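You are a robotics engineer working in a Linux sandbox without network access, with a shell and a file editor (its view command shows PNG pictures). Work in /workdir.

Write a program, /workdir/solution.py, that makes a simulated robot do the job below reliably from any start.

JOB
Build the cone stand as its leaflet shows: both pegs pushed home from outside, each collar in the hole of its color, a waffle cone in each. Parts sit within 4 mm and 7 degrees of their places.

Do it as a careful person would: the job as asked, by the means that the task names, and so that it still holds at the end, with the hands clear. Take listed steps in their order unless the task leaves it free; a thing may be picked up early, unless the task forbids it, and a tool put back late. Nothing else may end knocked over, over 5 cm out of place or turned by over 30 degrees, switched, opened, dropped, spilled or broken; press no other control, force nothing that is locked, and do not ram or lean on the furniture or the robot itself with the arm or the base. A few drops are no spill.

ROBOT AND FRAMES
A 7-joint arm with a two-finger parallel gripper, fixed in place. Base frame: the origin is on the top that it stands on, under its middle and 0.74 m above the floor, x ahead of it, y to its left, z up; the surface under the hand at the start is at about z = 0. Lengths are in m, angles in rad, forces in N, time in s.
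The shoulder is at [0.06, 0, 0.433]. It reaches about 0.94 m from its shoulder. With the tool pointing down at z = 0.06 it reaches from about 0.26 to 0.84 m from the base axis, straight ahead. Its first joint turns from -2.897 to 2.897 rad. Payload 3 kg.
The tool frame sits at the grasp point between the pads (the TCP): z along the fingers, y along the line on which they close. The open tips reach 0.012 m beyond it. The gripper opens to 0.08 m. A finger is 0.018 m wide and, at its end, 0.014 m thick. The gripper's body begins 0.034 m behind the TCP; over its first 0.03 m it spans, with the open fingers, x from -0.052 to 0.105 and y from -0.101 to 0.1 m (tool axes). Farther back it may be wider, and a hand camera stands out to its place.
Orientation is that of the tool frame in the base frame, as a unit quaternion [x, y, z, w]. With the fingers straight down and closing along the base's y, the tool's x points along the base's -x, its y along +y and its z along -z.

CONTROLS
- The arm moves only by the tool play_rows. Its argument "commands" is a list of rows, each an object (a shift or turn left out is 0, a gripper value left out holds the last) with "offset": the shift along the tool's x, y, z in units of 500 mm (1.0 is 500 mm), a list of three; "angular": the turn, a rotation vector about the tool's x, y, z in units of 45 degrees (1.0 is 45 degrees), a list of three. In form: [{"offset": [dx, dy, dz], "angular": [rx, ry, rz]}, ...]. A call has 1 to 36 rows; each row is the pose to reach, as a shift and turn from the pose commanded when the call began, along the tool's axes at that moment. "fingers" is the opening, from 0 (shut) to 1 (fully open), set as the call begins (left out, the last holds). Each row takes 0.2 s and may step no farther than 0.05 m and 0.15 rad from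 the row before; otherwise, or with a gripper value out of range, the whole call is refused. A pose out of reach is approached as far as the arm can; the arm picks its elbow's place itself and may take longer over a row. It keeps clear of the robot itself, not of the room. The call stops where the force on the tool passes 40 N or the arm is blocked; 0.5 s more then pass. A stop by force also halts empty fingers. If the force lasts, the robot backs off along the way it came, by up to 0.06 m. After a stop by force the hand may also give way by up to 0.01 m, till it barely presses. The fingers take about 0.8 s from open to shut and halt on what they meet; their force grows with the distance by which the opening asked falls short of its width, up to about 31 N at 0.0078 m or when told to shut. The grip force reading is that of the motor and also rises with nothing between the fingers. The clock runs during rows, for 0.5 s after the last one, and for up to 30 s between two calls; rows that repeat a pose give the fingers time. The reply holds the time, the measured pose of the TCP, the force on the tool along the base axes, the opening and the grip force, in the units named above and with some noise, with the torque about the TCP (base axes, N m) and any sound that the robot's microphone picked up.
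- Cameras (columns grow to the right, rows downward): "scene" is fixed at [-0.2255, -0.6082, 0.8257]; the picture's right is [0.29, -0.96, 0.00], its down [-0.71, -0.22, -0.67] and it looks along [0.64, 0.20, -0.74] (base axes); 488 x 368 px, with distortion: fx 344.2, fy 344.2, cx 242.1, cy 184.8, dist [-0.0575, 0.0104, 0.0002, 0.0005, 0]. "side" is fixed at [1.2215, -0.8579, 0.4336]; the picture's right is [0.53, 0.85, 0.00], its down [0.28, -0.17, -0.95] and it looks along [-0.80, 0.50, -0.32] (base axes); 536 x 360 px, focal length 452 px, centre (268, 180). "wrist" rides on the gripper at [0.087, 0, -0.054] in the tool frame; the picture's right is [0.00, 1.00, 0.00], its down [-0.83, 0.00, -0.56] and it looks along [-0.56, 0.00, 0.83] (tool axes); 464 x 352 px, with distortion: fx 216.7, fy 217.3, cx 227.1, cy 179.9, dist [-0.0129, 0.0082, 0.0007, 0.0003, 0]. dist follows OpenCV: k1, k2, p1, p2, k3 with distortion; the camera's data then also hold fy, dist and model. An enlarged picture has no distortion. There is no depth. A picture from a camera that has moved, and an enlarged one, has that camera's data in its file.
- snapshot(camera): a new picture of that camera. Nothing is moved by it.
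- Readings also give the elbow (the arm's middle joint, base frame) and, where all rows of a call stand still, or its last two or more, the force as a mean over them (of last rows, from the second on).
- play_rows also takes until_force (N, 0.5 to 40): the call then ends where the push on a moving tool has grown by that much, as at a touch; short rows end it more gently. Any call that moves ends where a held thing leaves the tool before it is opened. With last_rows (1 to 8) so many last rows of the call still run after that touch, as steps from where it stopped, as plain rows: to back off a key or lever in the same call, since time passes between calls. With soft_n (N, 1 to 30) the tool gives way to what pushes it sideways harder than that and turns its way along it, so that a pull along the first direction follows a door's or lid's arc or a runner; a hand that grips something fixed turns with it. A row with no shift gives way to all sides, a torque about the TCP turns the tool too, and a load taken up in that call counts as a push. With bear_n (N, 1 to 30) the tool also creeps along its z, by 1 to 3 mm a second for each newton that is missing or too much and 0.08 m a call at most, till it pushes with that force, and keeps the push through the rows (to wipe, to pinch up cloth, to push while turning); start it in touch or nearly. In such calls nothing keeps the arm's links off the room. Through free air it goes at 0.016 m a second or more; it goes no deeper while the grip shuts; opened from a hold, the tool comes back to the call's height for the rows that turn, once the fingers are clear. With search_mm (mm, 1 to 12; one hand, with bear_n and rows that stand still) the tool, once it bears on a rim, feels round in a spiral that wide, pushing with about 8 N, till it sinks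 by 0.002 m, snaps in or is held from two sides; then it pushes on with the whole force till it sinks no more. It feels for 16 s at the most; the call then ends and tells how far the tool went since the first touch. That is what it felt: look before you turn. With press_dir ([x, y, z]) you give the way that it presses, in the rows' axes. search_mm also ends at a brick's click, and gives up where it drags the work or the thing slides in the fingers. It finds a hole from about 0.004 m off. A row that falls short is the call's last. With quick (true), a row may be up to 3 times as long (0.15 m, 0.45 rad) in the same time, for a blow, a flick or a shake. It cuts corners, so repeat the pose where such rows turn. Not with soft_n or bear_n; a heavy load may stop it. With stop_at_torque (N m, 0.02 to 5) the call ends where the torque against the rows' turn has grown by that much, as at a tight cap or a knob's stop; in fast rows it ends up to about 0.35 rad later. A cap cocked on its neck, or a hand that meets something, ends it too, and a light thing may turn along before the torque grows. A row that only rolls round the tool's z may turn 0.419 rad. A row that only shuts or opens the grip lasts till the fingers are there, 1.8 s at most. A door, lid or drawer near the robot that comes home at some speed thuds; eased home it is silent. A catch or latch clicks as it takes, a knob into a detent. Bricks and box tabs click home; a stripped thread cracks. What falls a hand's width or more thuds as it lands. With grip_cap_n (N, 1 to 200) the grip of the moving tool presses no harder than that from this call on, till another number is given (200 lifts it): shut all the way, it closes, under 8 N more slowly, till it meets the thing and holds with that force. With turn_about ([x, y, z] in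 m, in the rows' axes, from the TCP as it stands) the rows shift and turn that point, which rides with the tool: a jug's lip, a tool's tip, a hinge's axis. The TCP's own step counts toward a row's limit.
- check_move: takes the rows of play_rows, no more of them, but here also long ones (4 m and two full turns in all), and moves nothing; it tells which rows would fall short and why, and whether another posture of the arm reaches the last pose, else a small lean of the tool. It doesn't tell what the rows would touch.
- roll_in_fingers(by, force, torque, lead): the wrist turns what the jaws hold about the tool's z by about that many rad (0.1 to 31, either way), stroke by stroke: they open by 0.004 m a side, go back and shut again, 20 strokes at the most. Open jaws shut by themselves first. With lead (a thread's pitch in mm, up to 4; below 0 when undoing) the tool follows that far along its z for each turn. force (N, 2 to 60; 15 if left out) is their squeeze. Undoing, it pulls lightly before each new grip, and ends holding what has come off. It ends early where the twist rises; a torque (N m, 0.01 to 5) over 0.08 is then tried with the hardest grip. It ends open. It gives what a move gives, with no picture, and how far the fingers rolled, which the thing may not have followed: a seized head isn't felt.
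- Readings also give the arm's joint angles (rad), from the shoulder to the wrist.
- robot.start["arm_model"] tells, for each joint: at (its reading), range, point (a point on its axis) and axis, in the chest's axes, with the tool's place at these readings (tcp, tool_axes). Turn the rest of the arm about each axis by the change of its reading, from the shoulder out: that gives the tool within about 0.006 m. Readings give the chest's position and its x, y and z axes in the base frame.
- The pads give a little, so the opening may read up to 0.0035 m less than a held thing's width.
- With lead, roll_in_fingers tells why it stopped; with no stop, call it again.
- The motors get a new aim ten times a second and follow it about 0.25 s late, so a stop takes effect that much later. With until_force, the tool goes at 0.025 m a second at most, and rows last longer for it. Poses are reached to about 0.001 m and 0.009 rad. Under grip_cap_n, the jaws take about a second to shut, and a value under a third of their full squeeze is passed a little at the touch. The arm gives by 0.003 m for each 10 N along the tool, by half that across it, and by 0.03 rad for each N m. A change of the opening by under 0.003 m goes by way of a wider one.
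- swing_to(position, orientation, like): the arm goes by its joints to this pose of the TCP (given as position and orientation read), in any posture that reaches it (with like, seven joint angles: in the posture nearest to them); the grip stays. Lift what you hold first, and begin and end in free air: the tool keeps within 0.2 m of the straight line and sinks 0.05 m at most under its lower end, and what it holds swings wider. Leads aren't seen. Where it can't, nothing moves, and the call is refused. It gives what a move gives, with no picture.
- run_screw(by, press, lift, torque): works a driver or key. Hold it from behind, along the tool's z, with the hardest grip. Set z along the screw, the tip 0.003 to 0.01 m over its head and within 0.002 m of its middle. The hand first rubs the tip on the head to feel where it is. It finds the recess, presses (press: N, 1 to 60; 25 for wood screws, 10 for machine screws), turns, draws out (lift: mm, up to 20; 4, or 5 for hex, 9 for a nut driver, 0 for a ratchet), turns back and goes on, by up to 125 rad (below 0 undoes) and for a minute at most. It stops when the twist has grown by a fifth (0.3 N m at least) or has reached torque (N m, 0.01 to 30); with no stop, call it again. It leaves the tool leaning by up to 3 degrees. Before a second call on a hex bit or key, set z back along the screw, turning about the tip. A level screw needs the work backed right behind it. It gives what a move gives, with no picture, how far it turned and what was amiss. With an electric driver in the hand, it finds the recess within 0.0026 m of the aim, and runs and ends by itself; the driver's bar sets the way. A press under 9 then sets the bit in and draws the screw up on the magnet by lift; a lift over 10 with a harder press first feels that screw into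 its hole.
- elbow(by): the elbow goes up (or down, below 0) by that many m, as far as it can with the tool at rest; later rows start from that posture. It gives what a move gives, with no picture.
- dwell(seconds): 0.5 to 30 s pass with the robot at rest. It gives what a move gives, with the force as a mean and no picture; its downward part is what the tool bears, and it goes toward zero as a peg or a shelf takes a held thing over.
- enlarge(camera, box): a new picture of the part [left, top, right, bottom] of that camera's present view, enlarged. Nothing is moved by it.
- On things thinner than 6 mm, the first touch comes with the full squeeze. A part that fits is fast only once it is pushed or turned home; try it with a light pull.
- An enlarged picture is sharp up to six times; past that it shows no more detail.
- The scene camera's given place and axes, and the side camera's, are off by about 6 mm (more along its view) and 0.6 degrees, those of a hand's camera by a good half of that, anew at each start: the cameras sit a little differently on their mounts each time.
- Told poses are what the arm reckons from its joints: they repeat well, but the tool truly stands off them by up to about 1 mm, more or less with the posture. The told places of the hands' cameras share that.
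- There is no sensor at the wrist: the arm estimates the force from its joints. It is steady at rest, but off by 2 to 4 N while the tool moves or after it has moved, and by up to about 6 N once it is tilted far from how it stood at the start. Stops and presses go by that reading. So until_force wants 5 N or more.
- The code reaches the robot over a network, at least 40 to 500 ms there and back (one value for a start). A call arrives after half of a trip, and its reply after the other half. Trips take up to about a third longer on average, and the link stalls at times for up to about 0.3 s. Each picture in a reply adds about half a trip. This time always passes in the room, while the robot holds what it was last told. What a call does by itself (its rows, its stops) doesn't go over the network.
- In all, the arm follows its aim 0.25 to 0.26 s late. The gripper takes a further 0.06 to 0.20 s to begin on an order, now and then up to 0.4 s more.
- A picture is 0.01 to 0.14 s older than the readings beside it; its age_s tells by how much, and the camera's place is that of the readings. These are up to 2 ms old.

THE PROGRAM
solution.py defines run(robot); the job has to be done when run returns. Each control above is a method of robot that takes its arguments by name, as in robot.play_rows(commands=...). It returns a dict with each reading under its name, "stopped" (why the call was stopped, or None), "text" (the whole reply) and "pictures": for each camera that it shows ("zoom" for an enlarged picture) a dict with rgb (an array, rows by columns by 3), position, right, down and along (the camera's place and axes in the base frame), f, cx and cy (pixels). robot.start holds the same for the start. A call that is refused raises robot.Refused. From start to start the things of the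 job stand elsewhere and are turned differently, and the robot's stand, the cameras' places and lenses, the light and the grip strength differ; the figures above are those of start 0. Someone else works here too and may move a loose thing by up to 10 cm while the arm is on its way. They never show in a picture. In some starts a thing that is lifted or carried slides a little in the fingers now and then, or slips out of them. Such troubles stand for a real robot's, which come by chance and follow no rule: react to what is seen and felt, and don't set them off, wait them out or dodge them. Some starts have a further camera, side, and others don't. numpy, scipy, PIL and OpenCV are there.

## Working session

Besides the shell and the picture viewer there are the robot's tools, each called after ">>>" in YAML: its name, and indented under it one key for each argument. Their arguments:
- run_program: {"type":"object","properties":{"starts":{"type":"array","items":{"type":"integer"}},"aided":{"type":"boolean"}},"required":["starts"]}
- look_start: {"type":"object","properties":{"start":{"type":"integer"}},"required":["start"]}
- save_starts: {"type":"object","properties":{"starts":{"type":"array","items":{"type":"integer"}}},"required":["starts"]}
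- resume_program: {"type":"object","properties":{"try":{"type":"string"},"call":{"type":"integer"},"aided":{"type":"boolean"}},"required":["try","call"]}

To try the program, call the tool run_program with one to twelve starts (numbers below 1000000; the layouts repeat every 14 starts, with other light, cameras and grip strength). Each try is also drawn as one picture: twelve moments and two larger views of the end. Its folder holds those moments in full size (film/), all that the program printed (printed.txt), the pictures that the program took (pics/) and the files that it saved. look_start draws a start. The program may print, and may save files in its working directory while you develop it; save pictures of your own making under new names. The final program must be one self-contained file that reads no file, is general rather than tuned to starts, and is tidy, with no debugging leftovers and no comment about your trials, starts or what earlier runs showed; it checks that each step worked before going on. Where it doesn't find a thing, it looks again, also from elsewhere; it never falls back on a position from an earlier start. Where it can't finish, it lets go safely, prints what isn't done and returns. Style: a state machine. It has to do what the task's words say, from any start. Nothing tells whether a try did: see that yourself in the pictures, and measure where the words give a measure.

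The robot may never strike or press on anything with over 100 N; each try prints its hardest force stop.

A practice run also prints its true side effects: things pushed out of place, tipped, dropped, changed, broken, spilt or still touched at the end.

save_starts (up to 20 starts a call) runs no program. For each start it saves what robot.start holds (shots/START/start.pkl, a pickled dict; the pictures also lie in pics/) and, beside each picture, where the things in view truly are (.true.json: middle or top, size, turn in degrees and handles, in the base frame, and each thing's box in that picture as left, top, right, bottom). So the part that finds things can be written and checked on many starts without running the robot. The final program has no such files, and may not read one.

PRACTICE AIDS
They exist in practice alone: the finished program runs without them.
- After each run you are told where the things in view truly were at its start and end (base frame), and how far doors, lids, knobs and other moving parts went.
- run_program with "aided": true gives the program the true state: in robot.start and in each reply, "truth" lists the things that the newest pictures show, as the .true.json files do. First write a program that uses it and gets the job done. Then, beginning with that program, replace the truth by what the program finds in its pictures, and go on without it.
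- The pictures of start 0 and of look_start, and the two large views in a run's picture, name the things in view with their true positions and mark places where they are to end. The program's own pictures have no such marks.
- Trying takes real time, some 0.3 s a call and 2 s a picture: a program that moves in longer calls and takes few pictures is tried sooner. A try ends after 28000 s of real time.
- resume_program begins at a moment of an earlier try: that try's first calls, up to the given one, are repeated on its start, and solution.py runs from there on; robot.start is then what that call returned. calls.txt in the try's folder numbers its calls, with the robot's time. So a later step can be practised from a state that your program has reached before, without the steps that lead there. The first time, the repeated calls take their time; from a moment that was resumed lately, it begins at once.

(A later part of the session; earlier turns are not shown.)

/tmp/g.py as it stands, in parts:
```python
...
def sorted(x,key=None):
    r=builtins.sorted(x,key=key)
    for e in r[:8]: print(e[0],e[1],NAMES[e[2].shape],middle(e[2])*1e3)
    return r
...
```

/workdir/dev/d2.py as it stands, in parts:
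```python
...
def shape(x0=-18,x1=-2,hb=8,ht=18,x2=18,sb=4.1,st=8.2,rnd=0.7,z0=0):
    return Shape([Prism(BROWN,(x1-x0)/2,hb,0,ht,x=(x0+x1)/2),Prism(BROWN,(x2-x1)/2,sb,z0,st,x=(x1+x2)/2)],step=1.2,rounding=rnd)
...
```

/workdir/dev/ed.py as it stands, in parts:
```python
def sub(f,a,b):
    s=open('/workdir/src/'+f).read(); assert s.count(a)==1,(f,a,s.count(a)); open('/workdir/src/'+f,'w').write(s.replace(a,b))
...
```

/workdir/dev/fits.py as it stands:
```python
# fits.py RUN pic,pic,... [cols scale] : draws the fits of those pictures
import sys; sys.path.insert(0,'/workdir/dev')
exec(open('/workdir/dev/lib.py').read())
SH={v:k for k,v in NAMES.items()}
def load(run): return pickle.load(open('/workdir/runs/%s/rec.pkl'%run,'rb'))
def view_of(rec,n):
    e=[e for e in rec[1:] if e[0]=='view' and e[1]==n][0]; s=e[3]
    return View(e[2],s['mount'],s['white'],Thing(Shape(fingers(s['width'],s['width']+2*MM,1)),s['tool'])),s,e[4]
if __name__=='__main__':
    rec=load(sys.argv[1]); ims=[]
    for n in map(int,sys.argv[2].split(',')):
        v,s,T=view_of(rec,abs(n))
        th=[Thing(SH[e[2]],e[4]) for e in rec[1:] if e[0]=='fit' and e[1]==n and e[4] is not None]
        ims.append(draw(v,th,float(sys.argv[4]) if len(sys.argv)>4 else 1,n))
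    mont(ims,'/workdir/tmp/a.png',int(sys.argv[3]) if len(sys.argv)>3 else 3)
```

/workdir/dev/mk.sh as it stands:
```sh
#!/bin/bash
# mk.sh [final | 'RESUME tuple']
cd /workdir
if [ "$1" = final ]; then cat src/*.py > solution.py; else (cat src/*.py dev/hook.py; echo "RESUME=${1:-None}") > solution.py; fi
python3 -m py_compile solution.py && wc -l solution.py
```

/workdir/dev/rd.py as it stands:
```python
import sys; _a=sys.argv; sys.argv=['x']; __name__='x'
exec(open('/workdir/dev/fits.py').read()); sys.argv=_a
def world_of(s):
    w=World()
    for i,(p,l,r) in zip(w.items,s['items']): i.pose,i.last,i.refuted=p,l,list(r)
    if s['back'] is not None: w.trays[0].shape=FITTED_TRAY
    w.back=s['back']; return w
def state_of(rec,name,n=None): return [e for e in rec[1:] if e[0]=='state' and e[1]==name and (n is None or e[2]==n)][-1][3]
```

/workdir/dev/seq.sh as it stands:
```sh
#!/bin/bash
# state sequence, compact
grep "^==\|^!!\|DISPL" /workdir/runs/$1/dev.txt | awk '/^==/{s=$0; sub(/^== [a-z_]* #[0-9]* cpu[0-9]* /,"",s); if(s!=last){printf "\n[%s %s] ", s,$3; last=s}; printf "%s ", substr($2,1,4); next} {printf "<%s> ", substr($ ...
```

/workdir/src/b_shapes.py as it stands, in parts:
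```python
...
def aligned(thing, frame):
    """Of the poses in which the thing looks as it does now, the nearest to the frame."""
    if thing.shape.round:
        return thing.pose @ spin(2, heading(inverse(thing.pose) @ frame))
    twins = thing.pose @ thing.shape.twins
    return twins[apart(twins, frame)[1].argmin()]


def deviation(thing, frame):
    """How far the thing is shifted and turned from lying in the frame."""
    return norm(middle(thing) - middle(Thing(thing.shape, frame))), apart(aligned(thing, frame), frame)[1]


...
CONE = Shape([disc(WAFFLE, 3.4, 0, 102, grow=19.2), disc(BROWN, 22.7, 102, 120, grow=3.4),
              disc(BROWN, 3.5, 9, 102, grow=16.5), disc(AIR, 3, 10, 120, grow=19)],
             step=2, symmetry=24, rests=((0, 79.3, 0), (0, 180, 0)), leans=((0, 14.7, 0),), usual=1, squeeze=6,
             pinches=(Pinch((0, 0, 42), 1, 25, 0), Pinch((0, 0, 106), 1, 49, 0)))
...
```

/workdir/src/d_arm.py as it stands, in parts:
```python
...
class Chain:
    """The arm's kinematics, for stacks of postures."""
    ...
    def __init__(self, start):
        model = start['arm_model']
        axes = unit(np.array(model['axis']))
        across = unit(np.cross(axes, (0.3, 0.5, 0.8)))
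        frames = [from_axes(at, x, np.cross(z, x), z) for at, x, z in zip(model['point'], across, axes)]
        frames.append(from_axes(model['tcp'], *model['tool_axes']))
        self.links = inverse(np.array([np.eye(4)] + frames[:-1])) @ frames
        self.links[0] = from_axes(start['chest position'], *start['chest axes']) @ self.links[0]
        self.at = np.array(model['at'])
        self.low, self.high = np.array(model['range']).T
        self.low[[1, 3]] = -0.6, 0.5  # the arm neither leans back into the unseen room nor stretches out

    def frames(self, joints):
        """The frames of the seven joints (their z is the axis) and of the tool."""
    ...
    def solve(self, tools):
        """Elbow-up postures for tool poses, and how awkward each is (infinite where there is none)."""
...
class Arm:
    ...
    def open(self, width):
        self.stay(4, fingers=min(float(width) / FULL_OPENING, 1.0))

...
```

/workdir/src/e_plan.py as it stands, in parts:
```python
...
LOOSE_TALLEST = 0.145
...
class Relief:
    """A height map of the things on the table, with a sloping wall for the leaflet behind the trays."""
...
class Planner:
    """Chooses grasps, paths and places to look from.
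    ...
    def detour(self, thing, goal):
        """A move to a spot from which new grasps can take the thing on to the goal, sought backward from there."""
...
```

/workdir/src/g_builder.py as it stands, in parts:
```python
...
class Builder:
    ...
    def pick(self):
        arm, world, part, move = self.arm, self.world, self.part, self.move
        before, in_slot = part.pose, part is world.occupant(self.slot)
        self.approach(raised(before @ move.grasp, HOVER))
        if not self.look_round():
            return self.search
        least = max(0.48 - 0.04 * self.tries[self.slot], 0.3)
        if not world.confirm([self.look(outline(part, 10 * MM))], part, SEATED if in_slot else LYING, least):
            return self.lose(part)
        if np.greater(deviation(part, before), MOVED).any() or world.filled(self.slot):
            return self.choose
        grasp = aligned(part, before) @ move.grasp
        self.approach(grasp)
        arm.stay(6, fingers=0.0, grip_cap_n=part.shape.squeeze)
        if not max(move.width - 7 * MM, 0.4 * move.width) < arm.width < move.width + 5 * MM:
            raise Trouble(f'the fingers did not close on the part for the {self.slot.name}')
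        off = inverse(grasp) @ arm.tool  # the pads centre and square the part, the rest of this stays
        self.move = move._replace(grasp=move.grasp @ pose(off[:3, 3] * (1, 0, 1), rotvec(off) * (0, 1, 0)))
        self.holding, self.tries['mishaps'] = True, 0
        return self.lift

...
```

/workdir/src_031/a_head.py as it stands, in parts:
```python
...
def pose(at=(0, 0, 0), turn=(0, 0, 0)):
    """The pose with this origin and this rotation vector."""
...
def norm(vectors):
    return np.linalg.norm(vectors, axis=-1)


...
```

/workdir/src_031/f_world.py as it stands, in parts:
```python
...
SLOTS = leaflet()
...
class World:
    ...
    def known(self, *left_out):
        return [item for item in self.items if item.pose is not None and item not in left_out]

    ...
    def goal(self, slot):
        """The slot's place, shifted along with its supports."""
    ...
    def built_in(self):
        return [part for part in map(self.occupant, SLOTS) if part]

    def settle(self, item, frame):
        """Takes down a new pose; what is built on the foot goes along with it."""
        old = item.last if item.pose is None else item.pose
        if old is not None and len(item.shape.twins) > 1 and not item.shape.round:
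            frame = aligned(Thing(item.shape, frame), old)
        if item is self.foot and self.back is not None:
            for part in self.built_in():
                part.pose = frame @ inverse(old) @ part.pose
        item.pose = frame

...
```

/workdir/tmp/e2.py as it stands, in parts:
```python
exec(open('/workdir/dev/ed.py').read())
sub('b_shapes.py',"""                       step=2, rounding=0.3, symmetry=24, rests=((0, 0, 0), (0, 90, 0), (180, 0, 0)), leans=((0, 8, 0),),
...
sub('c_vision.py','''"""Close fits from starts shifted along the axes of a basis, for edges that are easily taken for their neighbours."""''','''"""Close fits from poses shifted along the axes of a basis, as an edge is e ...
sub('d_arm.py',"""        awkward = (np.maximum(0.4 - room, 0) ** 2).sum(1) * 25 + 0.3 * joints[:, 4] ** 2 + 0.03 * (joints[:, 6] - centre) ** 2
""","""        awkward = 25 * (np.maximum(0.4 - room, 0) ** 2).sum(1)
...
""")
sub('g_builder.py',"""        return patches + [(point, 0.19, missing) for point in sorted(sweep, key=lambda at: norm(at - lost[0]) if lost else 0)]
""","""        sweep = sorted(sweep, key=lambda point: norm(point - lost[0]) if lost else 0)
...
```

```bash
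cd /workdir && grep -B16 -A3 "way is not free (None" runs/032_start44/dev.txt | cut -c1-200; grep -B30 -A25 "right dish did not go in" runs/032_start39/dev.txt | cut -c1-220
```

```text
== inspect #449 cpu214 cone in the black collar (interim)
   #450 t1172 15 finge=0.49 [ 746.2 -216.7  200.4] F [ 0.   0.5 -0.3] w38.9 q357 0.7 0.0 1.2 -1.9  
   #451 t1173 elbow by=0.30 [ 746.4 -216.5  200.1] F [ 1.6 -0.1 -0.1] w38.9 q357 0.3 0.4 1.2 -2.1  out of reach, approached as far as the arm can: row 1
   pic 144 #452 f216
     ctray True sup 0.64 col 0.82 seen 0.19 d [-0.  -0.9 -0.1] 0.2 
     cone True sup 0.76 col 0.78 seen 0.31 d [ 0.3 -3.2  0. ] 0.0 ERR [-1.1 -3.3  1. ] yaw 24.7 tilt 179.9/0
== pick #452 cpu215 cone in the black collar (interim)
   #453 t1176 7  [ 747.4 -221.5  200. ] F [ 2.5  0.7 -0.3] w38.9 q357 0.3 0.3 1.6 -2.2  
   #454 t1179 11 until=10 [ 746.3 -220.4  151.9] F [ 1.2  0.9 -1.1] w38.9 q357 0.3 0.3 1.6 -2.2  
   pic 145 #455 f216
     ctray True sup 0.64 col 0.92 seen 0.23 d [ 0.8 -0.4 -0.1] 0.0 
     cone True sup 0.90 col 0.88 seen 0.70 d [ 0.8  2.6 -0. ] 0.0 ERR [-0.3 -0.7  1. ] yaw 24.7 tilt 179.9/0
   pic 146 #456 f300
     cone True sup 0.93 col 0.85 seen 0.70 d [ 0.   0.1 -0. ] 0.0 ERR [-0.3 -0.6  1. ] yaw 28.1 tilt 179.9/0
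   #457 t1182 4  [ 748.1 -217.9  151.9] F [1.6 0.3 0.2] w38.9 q357 0.3 0.3 1.6 -2.2  
   #458 t1185 14 until=10 [ 746.4 -217.1  115.6] F [ 1.4  0.7 -0.6] w38.9 q357 0.5 0.0 1.6 -2.2  out of reach, approached as far as the arm can: row 9 (row 9: the arm is stretched; short by 0.006 m an
!! TROUBLE the way is not free (None)
== recover #458 cpu215 cone in the black collar (interim)
   #459 t1186 4  [ 746.5 -217.2  115.7] F [ 1.4  0.6 -0.5] w38.9 q357 0.5 0.0 1.6 -2.2  
   #460 t1188 8  [ 746. -218.  220.] F [ 0.8  1.2 -0.8] w38.9 q357 0.5 0.1 1.6 -2.1  
     dish True sup 0.84 col 0.43 seen 0.72 d [-0.3 -0.7 -0. ] 0.0 ERR [-0.5 -0.5  0. ] yaw 0.3 tilt 0.0/0
     upright None sup 0.00 col 0.00 seen 0.00 d [0. 0. 0.] 0.0 ERR [-1.4  0.3 -0. ] yaw 0.7 tilt 0.0/0
     upright None sup 0.00 col 0.00 seen 0.00 d [0. 0. 0.] 0.0 ERR [-1.   0.2  0.1] yaw -0.2 tilt 0.0/0
     rack True sup 0.78 col 0.53 seen 0.16 d [0.3 0.1 0. ] 0.0 ERR [-0.2  1.5  0.8] yaw 0.1 tilt 0.0/0
     peg True sup 0.67 col 0.49 seen 0.74 d [ 0.3 -0.4 -0. ] 0.0 ERR [ 0.9 -0.2  0.3] yaw -0.2 tilt 0.0/0
     peg True sup 0.67 col 0.40 seen 0.46 d [-0.  -0.1 -0. ] 0.1 ERR [-1.2 -0.3  0.3] yaw 1.5 tilt 0.0/0
   pic 30 #82 f404
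     dish True sup 0.76 col 0.43 seen 0.72 d [-0.4 -0.3  0. ] 0.1 ERR [-0.9 -0.8  0.1] yaw 0.2 tilt 0.0/0
   #83 t267 14 until=10 [  -8.2 -406.8   33.5] F [-0.1 -0.6 -1.3] w17.2 q357 0.0 0.4 -0.0 -0.5  
   #84 t269 6 finge=0.00 grip_=200 [  -8.3 -406.9   33.4] F [ 0.1 -0.5 -1. ] w2.4 q357 0.0 0.4 -0.0 -0.5  
== lift #84 cpu90 right dish
   #85 t271 6 until=10 [  -7.7 -407.2   55.3] F [-0.5 -0.7 -2.7] w2.4 q357 0.0 0.4 0.0 -0.5  
== carry #85 cpu90 right dish
   #86 t278 33  [ 531.4 -333.3   91.1] F [-0.8 -0.2 -1.2] w2.4 q357 0.4 -0.6 0.5 -1.8  
   #87 t279 elbow by=0.30 [ 531.3 -332.6   91. ] F [-0.6 -1.3 -1.6] w2.4 q357 0.3 -0.5 0.5 -1.8  out of reach, approached as far as the arm can: row 1
== align #87 cpu90 right dish
     TRUTH drip dish [ 477. -334.   78.] yaw -179.0 tilt 0
   pic 31 #88 f276
     in hand True sup 0.82 col 0.97 seen 0.47 d [-0.4 -0.   0.2] [-0.  -1.4 -0.4] ERR [-0.2  1.5  1. ] yaw 0.7 tilt 1.4/0
     foot True sup 0.68 col 0.90 seen 0.26 d [ 0.4 -0.7  0.3] 0.0 ERR [-0.5 -0.7  0.7] yaw 0.4 tilt 0.1/0
   #89 t283 9 until=7 [ 532.4 -333.4   54.5] F [-0.8 -0.3 -0.8] w2.4 q357 0.3 -0.6 0.4 -1.8  
     TRUTH drip dish [ 478. -335.   42.] yaw -179.0 tilt 1
   pic 32 #90 f277
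     in hand True sup 0.82 col 0.95 seen 0.47 d [ 0.1 -0.2 -0.2] [ 0.2 -0.4 -0.2] ERR [-0.   1.4  0.1] yaw 0.9 tilt 0.8/1
     foot True sup 0.72 col 0.82 seen 0.19 d [ 0.3  0.1 -0. ] 0.0 ERR [-0.2 -0.5  0.7] yaw 0.4 tilt 0.2/0
   #91 t285 2 until=7 [ 532.1 -333.4   54. ] F [-0.5  0.  -0.4] w2.4 q357 0.3 -0.6 0.4 -1.8  
== insert #91 cpu92 right dish
   #92 t286 5 until=8 [ 532.  -333.3   46.4] F [0.1 0.3 0.8] w2.4 q357 0.2 -0.6 0.4 -1.8 STOP stopped in row 4: the force on the tool changed by as much as was asked; the commanded pose now lies on the row's line, as far
   #93 t297 2 bear_=10 searc=4 [ 533.2 -330.6   42.6] F [-2.6  1.1  1. ] w2.4 q357 0.2 -0.6 0.4 -1.7 STOP stopped in row 2: it sank and bears again, or is held from two sides; the commanded pose is now the measured one t
   #94 t299 7 until=15 [ 533.3 -330.7   69.6] F [-0.6  0.1 -2.9] w2.4 q357 0.3 -0.6 0.4 -1.8  
!! TROUBLE the right dish did not go in
== recover #94 cpu92 right dish
   #95 t300 4  [ 533.3 -330.7   69.6] F [-0.9  0.  -2.7] w2.4 q357 0.3 -0.6 0.4 -1.8  
== carry #95 cpu92 right dish
   #96 t303 12  [ 532.  -333.2   93. ] F [-0.3  0.2 -2. ] w2.4 q357 0.3 -0.6 0.4 -1.8  
   #97 t305 swing_to  [ 531.8 -333.3   92.5] F [-0.8  1.4 -2.2] w2.4 q357 0.0 -0.1 0.4 -2.1  
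== align #97 cpu92 right dish
   pic 33 #98 f276
     in hand True sup 0.79 col 0.97 seen 0.45 d [ 0.1  0.  -1.5] [-0.3  6.1  0.4] ERR [0.1 0.9 1.4] yaw -0.1 tilt 5.9/7
     foot True sup 0.80 col 0.91 seen 0.26 d [-1.1  0.2  0.3] 0.1 ERR [-0.3 -0.4  0.9] yaw 0.5 tilt 0.2/0
   #99 t308 10 until=7 [ 531.8 -332.8   53.6] F [-0.7  0.2 -0.3] w2.4 q357 0.1 -0.1 0.4 -2.2  
   pic 34 #100 f268
     in hand True sup 0.77 col 0.94 seen 0.45 d [ 0.1 -0.1  0. ] [-0.1 -0.1 -0.2] ERR [-0.6  0.7  1.7] yaw -0.2 tilt 0.1/1
     foot True sup 0.72 col 0.80 seen 0.18 d [ 0.4  0.2 -0. ] 0.1 ERR [ 0.1 -0.2  0.9] yaw 0.3 tilt 0.2/0
   #101 t310 2 until=7 [ 531.7 -332.8   53.3] F [ 0.   0.2 -0.2] w2.4 q357 0.1 -0.1 0.4 -2.2  
== insert #101 cpu94 right dish
   #102 t312 5 until=8 [ 531.3 -332.7   39.1] F [-1.3  0.5  1. ] w2.4 q357 0.1 -0.1 0.4 -2.2 STOP stopped in row 5: the force on the tool changed by as much as was asked; the commanded pose now lies on the row's line, as
== release #102 cpu94 right dish
   #103 t314 4 finge=0.21 [ 531.3 -332.8   39. ] F [-1.1  0.1  0.2] w16.4 q357 0.1 -0.1 0.4 -2.2  
   #104 t316 8  [ 530.8 -332.5   98.5] F [-0.9 -0.6 -2. ] w16.4 q357 0.1 -0.1 0.5 -2.2  
== check #104 cpu94 right dish
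   #105 t319 13 finge=1.00 [ 501.9 -361.4  202. ] F [ 0.3  0.6 -1.1] w79.7 q357 0.3 -0.1 0.8 -2.9  
     TRUTH drip dish [ 477. -334.   27.] yaw -179.0 tilt 0
   pic 35 #106 f397
   #107 t323 14 finge=1.00 [ 453.4 -362.   201. ] F [ 0.6 -0.4 -0.6] w79.7 q357 0.1 0.2 0.5 -1.8  
   pic 36 #108 f390
```

```bash
cd /workdir && grep -A40 "way is not free (None" runs/032_start40/dev.txt | grep -v "^     " | cut -c1-200 | head -40; sed -n 394,398p runs/032_start40/calls.txt | cut -c1-400; cat > tmp/j.py <<'EOF'
exec(open('/workdir/dev/rd.py').read())
np.set_printoptions(suppress=True,precision=2,linewidth=200)
import glob
for run,n in (('032_start40',396),('032_start44',458)):
    rec=pickle.load(open('/workdir/runs/%s/rec.pkl'%run,'rb'))
    ch=Chain(rec[0]); print(ch.low,ch.high,np.array(rec[0]['arm_model']['range']).T)
    s=state_of(rec,'recover',n); print(s['joints'])
    p=[e for e in rec[1:] if e[0]=='state' and e[1]=='pick' and e[2]<n][-1][3]
    g=p['items'][p['part']][0]@p['move'][0]
    print(ch.solve(g[None]), ch.solve(s['tool'][None]))
    f=ch.frames(s['joints'][None]); print('wrist-shoulder',norm(f[4,0,:3,3]-f[1,0,:3,3]), 'tcp',norm(f[7,0,:3,3]-f[1,0,:3,3]))
# smallest elbow angles seen
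for d in sorted(glob.glob('/workdir/runs/03[12]*')):
    rec=pickle.load(open(d+'/rec.pkl','rb'))
    q=np.array([e[3]['joints'] for e in rec[1:] if e[0]=='state']); print(d[-11:],np.sort(q[:,3])[:6])
EOF
python3 tmp/j.py
```

```text
!! TROUBLE the way is not free (None)
== recover #396 cpu154 cone in the black collar (interim)
   #397 t953 4  [ 795.7 -217.4  114.4] F [-1.8 -3.6 -0.4] w38.9 q357 0.5 0.2 1.4 -1.9  
   #398 t955 8  [ 796.1 -217.9  219.1] F [-0.7 -3.5 -1.3] w38.9 q357 0.6 0.2 1.3 -1.9  
== search #398 cpu154 cone in the black collar (interim)
   #399 t960 17 finge=1.00 [ 768.  -215.4  292.8] F [-1.3 -0.4 -1.2] w79.5 q357 0.0 -0.1 1.3 -0.3  
   pic 124 #400 f244
   #401 t963 14 finge=1.00 [ 792.5 -244.6  292.8] F [-1.9  0.  -2.8] w79.5 q357 0.2 -0.3 1.2 -1.6  
   pic 125 #402 f251
== search #402 cpu159 cone in the black collar (interim)
== choose #402 cpu159 cone in the black collar (interim)
== plan #402 cpu159 cone in the black collar (interim)
   plan cone interim w25 [ 797.9 -216.7   91. ] tilt -40 cam -116 [ 129.8 -339.5   46.6] tilt 46 cam -160
== inspect #402 cpu162 cone in the black collar (interim)
   #403 t977 12 finge=0.49 [ 797.4 -217.4  199.9] F [-0.3 -3.  -1.5] w38.5 q357 0.6 0.2 1.0 -1.8  
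   #404 t979 elbow by=0.30 [ 797.6 -216.5  200. ] F [-0.2 -3.  -1.7] w38.5 q357 0.1 0.7 1.1 -1.9  out of reach, approached as far as the arm can: row 1
   pic 126 #405 f216
== search #405 cpu163 cone in the black collar (interim)
== choose #405 cpu163 cone in the black collar (interim)
== plan #405 cpu163 cone in the black collar (interim)
   plan cone interim w25 [ 795.7 -221.2   91. ] tilt -40 cam -114 [ 129.8 -339.5   46.6] tilt 46 cam -160
== inspect #405 cpu167 cone in the black collar (interim)
   #406 t986 5 finge=0.49 [ 794.7 -222.3  199.3] F [ 0.1 -2.  -1.8] w38.5 q357 0.1 0.7 1.1 -2.0  
   pic 127 #407 f216
== pick #407 cpu168 cone in the black collar (interim)
   #408 t989 12 until=10 [ 795.  -221.5  151.4] F [-1.3 -2.3 -1.9] w38.5 q357 0.1 0.7 1.1 -2.0  
   pic 128 #409 f216
   pic 129 #410 f303
   #411 t992 4  [ 796.9 -217.6  151.4] F [ 0.  -2.4 -1.2] w38.5 q357 0.1 0.7 1.1 -2.0  
   #412 t995 14 until=10 [ 796.1 -217.5   89.9] F [-0.1 -2.3 -0.5] w38.5 q357 0.1 0.7 1.1 -2.0  
   #413 t998 6 finge=0.00 grip_=6 [ 796.2 -217.6   90. ] F [-1.  -2.7 -0.7] w24.8 q357 0.1 0.7 1.1 -2.0  
394 947.6 s enlarge
395 949.1 s play_rows
396 951.7 s play_rows
397 953.1 s play_rows
398 955.2 s play_rows
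[-2.86 -0.6  -2.86  0.5  -2.86 -0.58 -3.65] [2.86 1.73 2.86 3.04 2.86 3.12 2.08] [[-2.86 -1.73 -2.86  0.1  -2.86 -0.58 -3.65]
 [ 2.86  1.73  2.86  3.04  2.86  3.12  2.08]]
[-0.58  1.52  0.46  0.51  0.2   1.36 -1.94]
(array([[-0.44,  1.47,  0.  ,  0.59,  0.69,  1.35, -2.07]]), array([inf])) (array([[-0.44,  1.51,  0.  ,  0.46,  0.68,  1.42, -2.01]]), array([inf]))
wrist-shoulder 0.7193171878420002 tcp 0.8308916879611996
[-2.86 -0.6  -2.86  0.5  -2.86 -0.58 -3.65] [2.86 1.73 2.86 3.04 2.86 3.12 2.08] [[-2.86 -1.73 -2.86  0.1  -2.86 -0.58 -3.65]
 [ 2.86  1.73  2.86  3.04  2.86  3.12  2.08]]
[-0.62  1.47  0.51  0.57  0.04  1.55 -2.2 ]
(array([[-0.46,  1.48,  0.  ,  0.54,  0.54,  1.58, -2.33]]), array([inf])) (array([[-0.46,  1.41,  0.  ,  0.59,  0.55,  1.58, -2.32]]), array([inf]))
wrist-shoulder 0.7183633570329855 tcp 0.7864046364863049
031_start32 [0.95 0.99 1.   1.02 1.05 1.06]
031_start33 [0.74 0.86 0.86 0.94 0.96 1.05]
031_start34 [0.73 0.84 0.87 0.87 0.88 0.89]
031_start35 [0.74 0.85 0.88 0.89 0.94 0.96]
031_start36 [0.77 0.87 0.89 0.9  0.91 0.96]
031_start37 [0.68 0.81 0.81 0.82 0.82 0.82]
032_start39 [0.99 1.01 1.03 1.05 1.07 1.07]
032_start40 [0.51 0.7  0.81 0.85 0.9  0.93]
032_start41 [0.69 0.81 0.87 0.92 0.95 1.05]
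032_start42 [0.71 0.83 0.86 0.89 0.93 0.93]
032_start43 [0.93 0.94 0.94 0.98 0.99 1.  ]
032_start44 [0.57 0.83 0.93 0.95 0.97 1.  ]
```

```bash
cd /workdir && dev/seq.sh 032_start44 | tail -12; awk '/== align #38[0-9]/{p=1} p{print; n++} n>60{exit}' runs/032_start44/dev.txt | grep -v "^   #" | cut -c1-160
```

```text
[pink collar #404] insp pick lift carr alig inse rele chec choo 
[cone in the pink collar #424] plan insp pick lift carr alig inse rele chec choo 
[cone in the black collar #449] plan 
[cone in the black collar (interim) #449] insp pick <!! TROUBLE the way is not free (None)> reco sear sear choo plan insp pick lift carr alig inse rele chec choo plan 
[cone in the black collar #485] insp pick lift carr alig inse rele chec choo 
[cone in the blue collar #506] plan 
[cone in the blue collar (interim) #506] insp pick lift carr alig inse rele chec choo plan 
[cone in the blue collar #526] insp pick lift carr alig inse rele chec choo 
[ #548] revi choo 
[left peg #556] plan push chec choo 
[right peg #564] plan push chec choo 
[ #572] revi fini 
== align #385 cpu167 cone in the pink collar
     TRUTH waffle cone [ 374. -314.  217.] yaw 119.0 tilt 179
   pic 122 #386 f216
     in hand True sup 0.94 col 0.87 seen 0.63 d [-0.2 -0.2 -0.1] [ 0.5 -0.2 -0.3] ERR [-1.   1.3  1.6] yaw -9.4 tilt 0.9/179
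     rack None sup 0.74 col 0.64 seen 0.22 d [0. 0. 0.] 0.0 ERR [-1.   0.8  1.6] yaw 0.0 tilt 0.6/0
     pink False sup 0.77 col 0.64 seen 0.53 d [0. 0. 0.] 0.0 ERR [ 4.   0.  -2.5] yaw 12.7 tilt 0.7/16
== set_aside #386 cpu168 cone in the pink collar
== carry #386 cpu168 cone in the pink collar (interim)
== align #387 cpu168 cone in the pink collar (interim)
     TRUTH waffle cone [ 118. -319.  191.] yaw -145.0 tilt 100
   pic 123 #388 f216
     in hand True sup 0.82 col 0.90 seen 0.63 d [-0.6 -0.   0.5] [0. 0. 0.] ERR [ 0.7 -1.  -0.2] yaw -7.6 tilt 79.8/100
     TRUTH waffle cone [ 118. -321.   48.] yaw -144.0 tilt 101
   pic 124 #390 f216
     in hand True sup 0.85 col 0.93 seen 0.63 d [ 0.8  0.  -0.9] [-0.1 -1.3  0.1] ERR [ 0.6 -1.  -0.1] yaw -6.2 tilt 77.7/101
== insert #391 cpu169 cone in the pink collar (interim)
== release #392 cpu169 cone in the pink collar (interim)
== check #394 cpu169 cone in the pink collar (interim)
     TRUTH waffle cone [ 119. -319.   24.] yaw -145.0 tilt 101
   pic 125 #395 f252
     cone True sup 0.78 col 0.94 seen 0.76 d [ 0.1  0.9 -0.2] 0.4 ERR [-0.2 -0.5  1.8] yaw -6.7 tilt 79.3/101
== choose #395 cpu169 cone in the pink collar (interim)
== search #395 cpu169 cone in the pink collar (interim)
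   pic 126 #398 f242
   pic 127 #400 f251
     missing ['pink']
   pic 128 #402 f353
   pic 129 #404 f360
     found pink [ 365.5 -314.3  120.7] sup 0.67 col 0.64 seen 0.53 ERR [-1.2  0.3  1.5] yaw 10.2 tilt 15.8/16
     missing []
== search #404 cpu197 cone in the pink collar (interim)
== choose #404 cpu197 cone in the pink collar (interim)
== plan #404 cpu197 pink collar (interim)
   plan pink  w53 [ 368.9 -314.1  132.7] tilt 16 cam -178 [ 371.8 -314.1  129.5] tilt 0 cam -175
== inspect #404 cpu197 pink collar
   pic 130 #406 f242
     foot None sup 0.86 col 0.93 seen 0.22 d [0. 0. 0.] 0.0 ERR [-1.8  0.7  1.4] yaw 0.5 tilt 0.2/0
== pick #406 cpu197 pink collar
   pic 131 #408 f240
     foot None sup 0.86 col 0.93 seen 0.22 d [0. 0. 0.] 0.0 ERR [-1.8  0.7  1.4] yaw 0.5 tilt 0.2/0
   pic 132 #409 f702
     pink True sup 0.82 col 0.75 seen 0.43 d [0.4 0.3 0.1] 0.5 ERR [-0.7  0.6  1.7] yaw 9.8 tilt 16.1/16
== lift #411 cpu198 pink collar
== carry #412 cpu198 pink collar
```

```bash
cd /workdir && cat > tmp/k.py <<'EOF'
exec(open('/workdir/dev/rd.py').read())
np.set_printoptions(suppress=True,precision=2,linewidth=200)
import glob
for d in sorted(glob.glob('/workdir/runs/03[12]*'))[int(sys.argv[1])::2]:
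    rec=pickle.load(open(d+'/rec.pkl','rb'))
    seen=set()
    for e in rec[1:]:
        if e[0]=='state' and e[1]=='plan' and e[3]['slot']>=11 and e[3]['slot'] not in seen:
            s=e[3]; seen.add(s['slot']); w=world_of(s); slot=SLOTS[s['slot']]; goal=w.goal(slot)
            spare=sorted([p for p in w.parts if p.shape is CONE and p not in w.built_in()],key=lambda p:deviation(p,goal))
            ch=Chain(rec[0]); ch.low[3]=0.58
            out=[]
            for k,p in enumerate(spare):
                m=Planner(ch,Relief(w.known(p),w.back),None,LOOSE_TALLEST,0).detour(p,goal)
                if m:
                    a,b=p.pose@m.grasp,m.goal@m.grasp
                    print(d[-2:],s['slot'],k,*['%s tilt %.0f cam %.0f'%(t[:3,3],np.degrees(np.arccos(-t[2,2]*0.999999))*np.sign(t[2,0]),np.degrees(np.arctan2(t[1,0],t[0,0]))) for t in (a,b)],'elbow %.2f'%ch.solve(a[None])[0][0,3],flush=True); break
            else: print(d[-2:],s['slot'],'NONE')
EOF
(python3 tmp/k.py 0 > tmp/k0.txt & python3 tmp/k.py 1 > tmp/k1.txt; wait); cat tmp/k0.txt tmp/k1.txt
```

```text
32 11 0 [ 0.75 -0.3   0.09] tilt -35 cam 112 [ 0.08 -0.3   0.05] tilt 51 cam -160 elbow 1.44
32 12 0 [ 0.75 -0.38  0.09] tilt -40 cam 160 [ 0.55 -0.43  0.04] tilt 46 cam -160 elbow 1.27
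32 13 0 [ 0.75 -0.22  0.09] tilt -40 cam -99 [ 0.55 -0.43  0.04] tilt 46 cam -160 elbow 1.03
32 14 0 [ 0.75 -0.47  0.09] tilt -40 cam 145 [ 0.66 -0.39  0.05] tilt 46 cam -120 elbow 1.18
34 11 0 [ 0.79 -0.3   0.09] tilt 55 cam -1 [ 0.13 -0.34  0.05] tilt -31 cam -0 elbow 1.25
34 12 0 [ 0.8  -0.22  0.09] tilt -40 cam -123 [ 0.13 -0.34  0.05] tilt 46 cam -180 elbow 1.11
34 13 0 [ 0.8  -0.38  0.09] tilt 50 cam -70 [ 0.68 -0.4   0.04] tilt -36 cam -120 elbow 0.98
34 14 0 [ 0.79 -0.46  0.09] tilt -40 cam 148 [ 0.51 -0.44  0.04] tilt 46 cam -180 elbow 0.80
36 11 0 [ 0.79 -0.3   0.09] tilt 50 cam -4 [ 0.11 -0.31  0.05] tilt -36 cam -0 elbow 1.22
36 12 0 [ 0.79 -0.38  0.09] tilt -35 cam 154 [ 0.06 -0.39  0.05] tilt 51 cam 0 elbow 1.18
36 13 0 [ 0.8  -0.22  0.09] tilt -45 cam -127 [ 0.14 -0.37  0.04] tilt 41 cam -180 elbow 1.14
36 14 0 [ 0.79 -0.47  0.09] tilt -40 cam 148 [ 0.11 -0.37  0.05] tilt 46 cam -180 elbow 0.77
39 11 0 [ 0.74 -0.3   0.09] tilt 55 cam -0 [ 0.1  -0.36  0.05] tilt -31 cam -0 elbow 1.49
39 12 0 [ 0.75 -0.38  0.09] tilt 50 cam -96 [ 0.02 -0.38  0.04] tilt -36 cam 180 elbow 1.00
39 13 0 [ 0.75 -0.21  0.09] tilt 50 cam 75 [ 0.02 -0.38  0.04] tilt -36 cam 180 elbow 1.04
39 14 0 [ 0.75 -0.46  0.09] tilt -35 cam 141 [ 0.01 -0.38  0.05] tilt 51 cam 0 elbow 1.17
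41 11 0 [ 0.79 -0.3   0.09] tilt 55 cam -0 [ 0.13 -0.33  0.05] tilt -31 cam -0 elbow 1.25
41 12 0 [ 0.8  -0.38  0.09] tilt -40 cam 152 [ 0.11 -0.35  0.05] tilt 46 cam -180 elbow 1.18
41 13 0 [ 0.8  -0.22  0.09] tilt -40 cam -126 [ 0.13 -0.33  0.05] tilt 46 cam -160 elbow 1.13
41 14 0 [ 0.8  -0.47  0.09] tilt -40 cam 155 [ 0.11 -0.35  0.05] tilt 46 cam -180 elbow 0.70
43 11 0 [ 0.74 -0.3   0.09] tilt 50 cam -4 [ 0.09 -0.35  0.05] tilt -36 cam -0 elbow 1.45
43 12 0 [ 0.75 -0.22  0.09] tilt -40 cam -116 [ 0.09 -0.35  0.05] tilt 46 cam -180 elbow 1.31
43 13 0 [ 0.74 -0.38  0.09] tilt -35 cam 159 [ 0.09 -0.39  0.05] tilt 51 cam -180 elbow 1.37
43 14 0 [ 0.75 -0.47  0.09] tilt -45 cam -170 [ 0.7  -0.35  0.04] tilt 41 cam -120 elbow 0.93
33 11 0 [ 0.79 -0.3   0.09] tilt 55 cam -0 [ 0.13 -0.34  0.05] tilt -31 cam 0 elbow 1.25
33 12 0 [ 0.79 -0.38  0.09] tilt -35 cam 153 [ 0.06 -0.38  0.05] tilt 51 cam 0 elbow 1.19
33 13 0 [ 0.8  -0.22  0.09] tilt -40 cam -122 [ 0.13 -0.34  0.05] tilt 46 cam -180 elbow 1.08
33 14 0 [ 0.79 -0.46  0.09] tilt -40 cam 143 [ 0.11 -0.36  0.05] tilt 46 cam 180 elbow 0.79
35 11 0 [ 0.79 -0.3   0.09] tilt 50 cam -5 [ 0.15 -0.29  0.05] tilt -36 cam -0 elbow 1.22
35 12 0 [ 0.79 -0.38  0.09] tilt -40 cam 155 [ 0.13 -0.34  0.05] tilt 46 cam -160 elbow 1.16
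35 13 0 [ 0.79 -0.22  0.09] tilt -35 cam -115 [ 0.15 -0.28  0.05] tilt 51 cam -140 elbow 1.02
35 14 0 [ 0.79 -0.47  0.09] tilt -40 cam 160 [ 0.13 -0.34  0.05] tilt 46 cam -160 elbow 0.77
37 11 0 [ 0.79 -0.3   0.09] tilt 50 cam 4 [ 0.14 -0.31  0.05] tilt -36 cam 20 elbow 1.26
37 12 0 [ 0.79 -0.38  0.09] tilt -35 cam 148 [ 0.06 -0.38  0.05] tilt 51 cam 0 elbow 1.18
37 13 0 [ 0.8  -0.22  0.09] tilt -40 cam -121 [ 0.14 -0.31  0.05] tilt 46 cam -160 elbow 1.07
37 14 0 [ 0.79 -0.47  0.09] tilt -35 cam 149 [ 0.06 -0.38  0.05] tilt 51 cam 0 elbow 0.73
40 11 0 [ 0.8  -0.3   0.09] tilt 55 cam -3 [ 0.13 -0.35  0.04] tilt -31 cam -0 elbow 1.19
40 12 0 [ 0.8  -0.38  0.09] tilt -40 cam 150 [ 0.11 -0.37  0.05] tilt 46 cam -180 elbow 1.16
40 13 0 [ 0.8  -0.22  0.09] tilt -40 cam -114 [ 0.13 -0.34  0.05] tilt 46 cam -160 elbow 0.92
40 14 0 [ 0.79 -0.46  0.09] tilt -35 cam 148 [ 0.05 -0.39  0.05] tilt 51 cam 20 elbow 0.73
42 11 0 [ 0.79 -0.3   0.09] tilt 55 cam 5 [ 0.15 -0.34  0.05] tilt -31 cam -0 elbow 1.28
42 12 0 [ 0.8  -0.22  0.09] tilt -35 cam -114 [ 0.06 -0.33  0.05] tilt 51 cam 20 elbow 0.98
42 13 0 [ 0.79 -0.38  0.09] tilt -35 cam 154 [ 0.15 -0.38  0.05] tilt 51 cam -180 elbow 1.19
42 14 0 [ 0.79 -0.47  0.09] tilt -40 cam 160 [ 0.13 -0.36  0.05] tilt 46 cam 180 elbow 0.75
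44 11 0 [ 0.75 -0.3   0.09] tilt 55 cam 2 [ 0.08 -0.34  0.05] tilt -31 cam -0 elbow 1.48
44 12 0 [ 0.74 -0.38  0.09] tilt -35 cam 146 [ 0.01 -0.38  0.05] tilt 51 cam 0 elbow 1.40
44 13 0 [ 0.74 -0.22  0.09] tilt -40 cam -99 [ 0.67 -0.35  0.05] tilt 46 cam -120 elbow 1.06
44 14 0 [ 0.75 -0.47  0.09] tilt -45 cam -173 [ 0.71 -0.35  0.04] tilt 41 cam -120 elbow 0.98
```

```bash
cd /workdir && cat > tmp/e3.py <<'EOF'
exec(open('/workdir/dev/ed.py').read())
sub('f_world.py',"""        if old is not None and len(item.shape.twins) > 1 and not item.shape.round:
""","""        if item.pose is not None or old is not None and not item.shape.round:
""")
sub('g_builder.py',"grasp = aligned(part, before) @ move.grasp","grasp = part.pose @ move.grasp")
sub('d_arm.py',"self.low[[1, 3]] = -0.6, 0.5  #","self.low[[1, 3]] = -0.6, 0.55  #")
EOF
python3 tmp/e3.py; cat dev/tl3.py; python3 dev/tl3.py 032_start39 032_start40 032_start41 032_start42 032_start43 032_start44 | cut -c1-220 | head -70
```

```text
# stand timeline: pegs rel. to rack, rack sway, collar yaws
exec(open('/workdir/dev/rd.py').read())
for run in sys.argv[1:]:
    rec=load(run); K={}; last=None; out=[]
    for e in rec[1:]:
        if e[0]=='state': st=e[1][:4]+str(e[3]['slot'])
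        if e[0]=='view' and e[4]:
            for t in e[4]:
                c=np.array(t['centre'])*1e3
                if t['name']=='slate foot': F=c; a=t['yaw']*DEG; u=np.array([np.cos(a),np.sin(a),0]); u*=np.sign(u[0]); K['f']=c
            for t in e[4]:
                c=np.array(t['centre'])*1e3
                if 'f' in K and 60<c[2]<126 and abs(np.cross(u,c-F)[2])<12:
                    x=(c-F)@u; n={'locking peg':'p','upright':'u','cone rack':'r'}.get(t['name'])
                    if n: K[n+('L' if x<-50 else 'R' if x>50 else '')]=x
                    if t['name']=='cone collar': K['c%d'%round((x+93)/62)]=t['yaw']
            cur=tuple(round(K.get(k,0)) for k in ('pL','r','pR','c0','c1','c2','c3'))
            if 'pL' in K and (last is None or np.greater(np.abs(np.subtract(cur,last)),(1,1,1,2,2,2,2)).any()) and abs(cur[0])<155 and abs(cur[2])<155: out.append('%s:%s'%(st,','.join(map(str,cur)))); last=cur
    print(run,' '.join(out)); print()
032_start39 chec5:-142,1,0,0,0,0,0 chec6:-143,0,142,0,0,0,0 chec7:-143,0,142,6,0,0,0 chec8:-143,0,142,6,-6,0,0 chec9:-143,0,142,6,-6,9,0 chec10:-143,0,142,6,-6,9,-7 chec13:-143,1,145,6,-8,4,-5 chec6:-143,1,142,6,-8,4,-5

032_start40 chec5:-141,0,0,0,0,0,0 chec6:-144,-1,142,0,0,0,0 chec7:-144,-1,142,6,0,0,0 chec8:-144,-1,142,6,-17,0,0 chec9:-144,-1,142,6,-17,59,0 chec10:-144,-1,142,6,-17,59,-16 chec5:-142,-1,143,7,-18,59,-16

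032_start41 chec5:-142,0,0,0,0,0,0 chec6:-144,0,142,0,0,0,0 chec7:-144,-1,142,9,0,0,0 chec8:-144,-1,142,8,-14,0,0 chec9:-144,-1,142,8,-14,137,0 chec10:-144,0,143,8,-14,137,-15 chec12:-147,0,146,16,-3,132,-6 chec5:-142,0,

032_start42 chec5:-142,1,0,0,0,0,0 chec6:-144,0,142,0,0,0,0 chec7:-144,0,142,176,0,0,0 chec8:-144,0,142,176,-7,0,0 chec9:-144,0,142,176,-7,16,0 chec10:-144,0,142,176,-7,16,10 chec12:-143,0,144,-179,3,24,0 chec13:-143,1,1

032_start43 chec5:-141,0,0,0,0,0,0 chec6:-142,0,142,0,0,0,0 chec7:-142,0,142,-161,0,0,0 chec8:-142,0,142,-161,-12,0,0 chec9:-142,0,143,-161,-12,114,0 chec10:-142,0,143,-161,-12,114,6

032_start44 chec5:-142,0,0,0,0,0,0 chec6:-143,-1,141,0,0,0,0 chec7:-143,-1,140,25,0,0,0 chec8:-143,-1,141,25,-4,0,0 chec9:-143,-1,141,25,-4,9,0 chec10:-143,-1,141,25,-4,9,-3 chec11:-145,0,144,26,-8,4,-4 chec8:-145,0,144,
```

```bash
cd /workdir && for d in runs/*; do echo "$d $(grep -A2 "cones = \[Slot" $d/solution.py 2>/dev/null | grep -o "press=[-0-9.]*\|short=[0-9.]*" | tr '\n' ' ') $(grep -o "squeeze=[0-9.]*" $d/solution.py | tail -1)"; done | awk '{k=$2" "$3" "$4; if(k!=l) print; l=k}'; ls dev *.md 2>/dev/null; grep -A12 "== insert.*cone in the pink collar$" runs/032_start41/dev.txt | cut -c1-200
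```

```text
runs/002_start1  
runs/014_start0 press=-3 short=14  squeeze=6
runs/021_start24  
runs/023_start24 press=-3 short=14  squeeze=6
runs/024_start27 press=-12 short=22  squeeze=6
dev:
arm1.py
b1.py
b2.py
base0.py
c1.py
c2.py
d1.py
d2.py
ed.py
exp1.py
exp2.py
f1.py
f2.py
f3.py
f4.py
f5.py
f6.py
fits.py
hook.py
ih.py
k2.py
k3.py
k4.py
kin.py
lg.py
lib.py
m8.py
mk.sh
mont.py
ortho.py
p1.py
p2.py
p3.py
p4.py
pf.py
proto.py
r.py
rd.py
s1.py
s2.py
seq.sh
t1.py
t2.py
t3.py
t4.py
t5.py
t6.py
t7.py
tl.py
tl2.py
tl3.py
tr.py
vis0.py
== insert #375 cpu147 cone in the pink collar
   #376 t939 18 until=6 [ 429.9 -333.4  167.7] F [1.2 1.  2.6] w49.6 q357 0.3 -0.1 1.2 -2.9  
== release #376 cpu147 cone in the pink collar
   #377 t940 4 finge=0.79 [ 429.9 -333.5  167.7] F [1.5 0.9 1.4] w63.6 q357 0.3 -0.1 1.3 -2.9  
   #378 t943 8  [ 430.3 -333.3  228. ] F [ 1.8  0.2 -0.3] w63.6 q357 0.3 -0.1 1.4 -2.9  
== check #378 cpu147 cone in the pink collar
   #379 t945 8 finge=1.00 [ 436.2 -340.1  237.1] F [1.6 1.2 0.7] w79.6 q357 0.3 -0.1 0.8 -2.9  
     TRUTH locking peg [ 604. -346.  123.] yaw 178.0 tilt 0
     TRUTH locking peg [ 313. -317.  123.] yaw -9.0 tilt 0
     TRUTH waffle cone [ 428. -328.  103.] yaw 98.0 tilt 180
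   pic 119 #380 f327
   #381 t949 14 finge=1.00 [ 418.2 -340.1  236.5] F [1.4 0.8 1. ] w79.6 q357 0.2 0.2 0.6 -1.8  
   pic 120 #382 f312grep: runs/002_start1/solution.py: No such file or directory
```

```bash
cd /workdir && ls -la dev/exp*.py runs/02[0-3]*/printed.txt; cat dev/exp2.py | head -70; for r in 020 021 022 023; do echo "-- $r"; head -c 1800 runs/${r}_start24/printed.txt; done
```

```text
-rw-r--r-- 1 agent agent 1505 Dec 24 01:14 dev/exp1.py
-rw-r--r-- 1 agent agent  414 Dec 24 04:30 dev/exp2.py
-rw-r--r-- 1 agent agent  957 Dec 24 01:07 runs/020_start24/printed.txt
-rw-r--r-- 1 agent agent  464 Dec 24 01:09 runs/021_start24/printed.txt
-rw-r--r-- 1 agent agent  464 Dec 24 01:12 runs/022_start24/printed.txt
-rw-r--r-- 1 agent agent  158 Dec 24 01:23 runs/023_start24/printed.txt

def _exp(self):
    arm, part = self.arm, self.part
    start, end = self.planner(part).shove(part, self.planner())
    self.travel(start, 0.0); self.approach(start)
    for t in between(start, end, np.arange(1, 15) / 14):
        arm.follow(t[None], until_force=14)
        arm.stay(3)
    arm.glide(raised(arm.tool, HOVER), 15 * MM)
    self.study(part)
    return None
_exp.__name__='shove'
Builder.shove=_exp
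-- 020
start peg[552,-347,123]/0 peg[264,-324,123]/0 rac[409,-336,110]/0 col[379,-333,115]/0 col[500,-343,115]/0 con[380,-334,193]/180 col[316,-328,115]/0 con[316,-328,103]/180 col[440,-337,115]/0
inserted peg[553,-347,123]/0 peg[264,-324,123]/0 rac[409,-336,110]/0 col[379,-335,115]/0 col[501,-343,115]/0 con[379,-335,105]/180 col[316,-329,115]/0 con[316,-329,103]/180 col[440,-338,115]/0
opened peg[552,-347,123]/0 peg[264,-324,123]/0 rac[409,-336,110]/0 col[379,-334,115]/0 col[500,-343,115]/0 con[379,-334,103]/180 col[316,-329,115]/0 con[316,-329,103]/180 col[440,-338,115]/0
raised peg[552,-347,123]/0 peg[264,-324,123]/0 rac[409,-336,110]/0 col[379,-334,115]/0 col[500,-343,115]/0 con[379,-334,103]/180 col[316,-329,115]/0 con[316,-329,103]/180 col[440,-338,115]/0
studied peg[552,-347,123]/0 peg[264,-324,123]/0 rac[409,-336,110]/0 col[379,-334,115]/0 col[500,-343,115]/0 con[379,-334,103]/180 col[316,-329,115]/0 con[316,-329,103]/180 col[440,-338,115]/0
-- 021
peg[553,-347,123]/0/176.0 peg[264,-324,123]/0/-7.0 rac[409,-336,110]/0/-5.0 col[379,-335,115]/0/-6.0 col[501,-343,115]/0/-10.0 con[379,-335,105]/180/63.0 col[316,-329,115]/0/6.0 con[316,-329,103]/180/119.0 col[441,-338,115]/0/107.0
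peg[553,-347,123]/0/176.0 peg[264,-324,123]/0/-7.0 rac[409,-336,110]/0/-5.0 col[379,-335,115]/0/-6.0 col[501,-344,115]/0/-10.0 con[379,-335,105]/180/63.0 col[316,-329,115]/0/6.0 con[316,-329,103]/180/118.0 col[441,-338,115]/0/107.0
-- 022
peg[552,-347,123]/0/175.0 peg[262,-325,123]/0/1.0 rac[408,-335,110]/0/-4.0 col[376,-332,115]/0/-4.0 col[500,-350,119]/16/-8.0 con[376,-332,103]/180/77.0 col[315,-327,115]/0/3.0 con[315,-327,103]/180/119.0 col[421,-336,123]/33/102.0
peg[552,-347,123]/0/175.0 peg[262,-325,123]/0/1.0 rac[408,-335,110]/0/-4.0 col[376,-332,115]/0/-4.0 col[500,-350,119]/16/-8.0 con[376,-332,103]/180/77.0 col[315,-327,115]/0/3.0 con[315,-327,103]/180/119.0 col[421,-336,123]/33/102.0
-- 023
popped at 21 3
3 1/0/3 0/61/3 68/0/5 3/0/4 0/0/2 0/0/3 1/0/3 190/0/3
0 7/0/0 2/0/0 2/0/0 1/0/0 0/0/0 1/0/0 29/0/1
8 0/0/7 1/0/8 1/0/8 0/1/9 0/0/7 0/0/8 0/0/9
```

```bash
cd /workdir && dev/mk.sh && rm -rf src_033 && cp -r src src_033
```

```text
2083 solution.py
```

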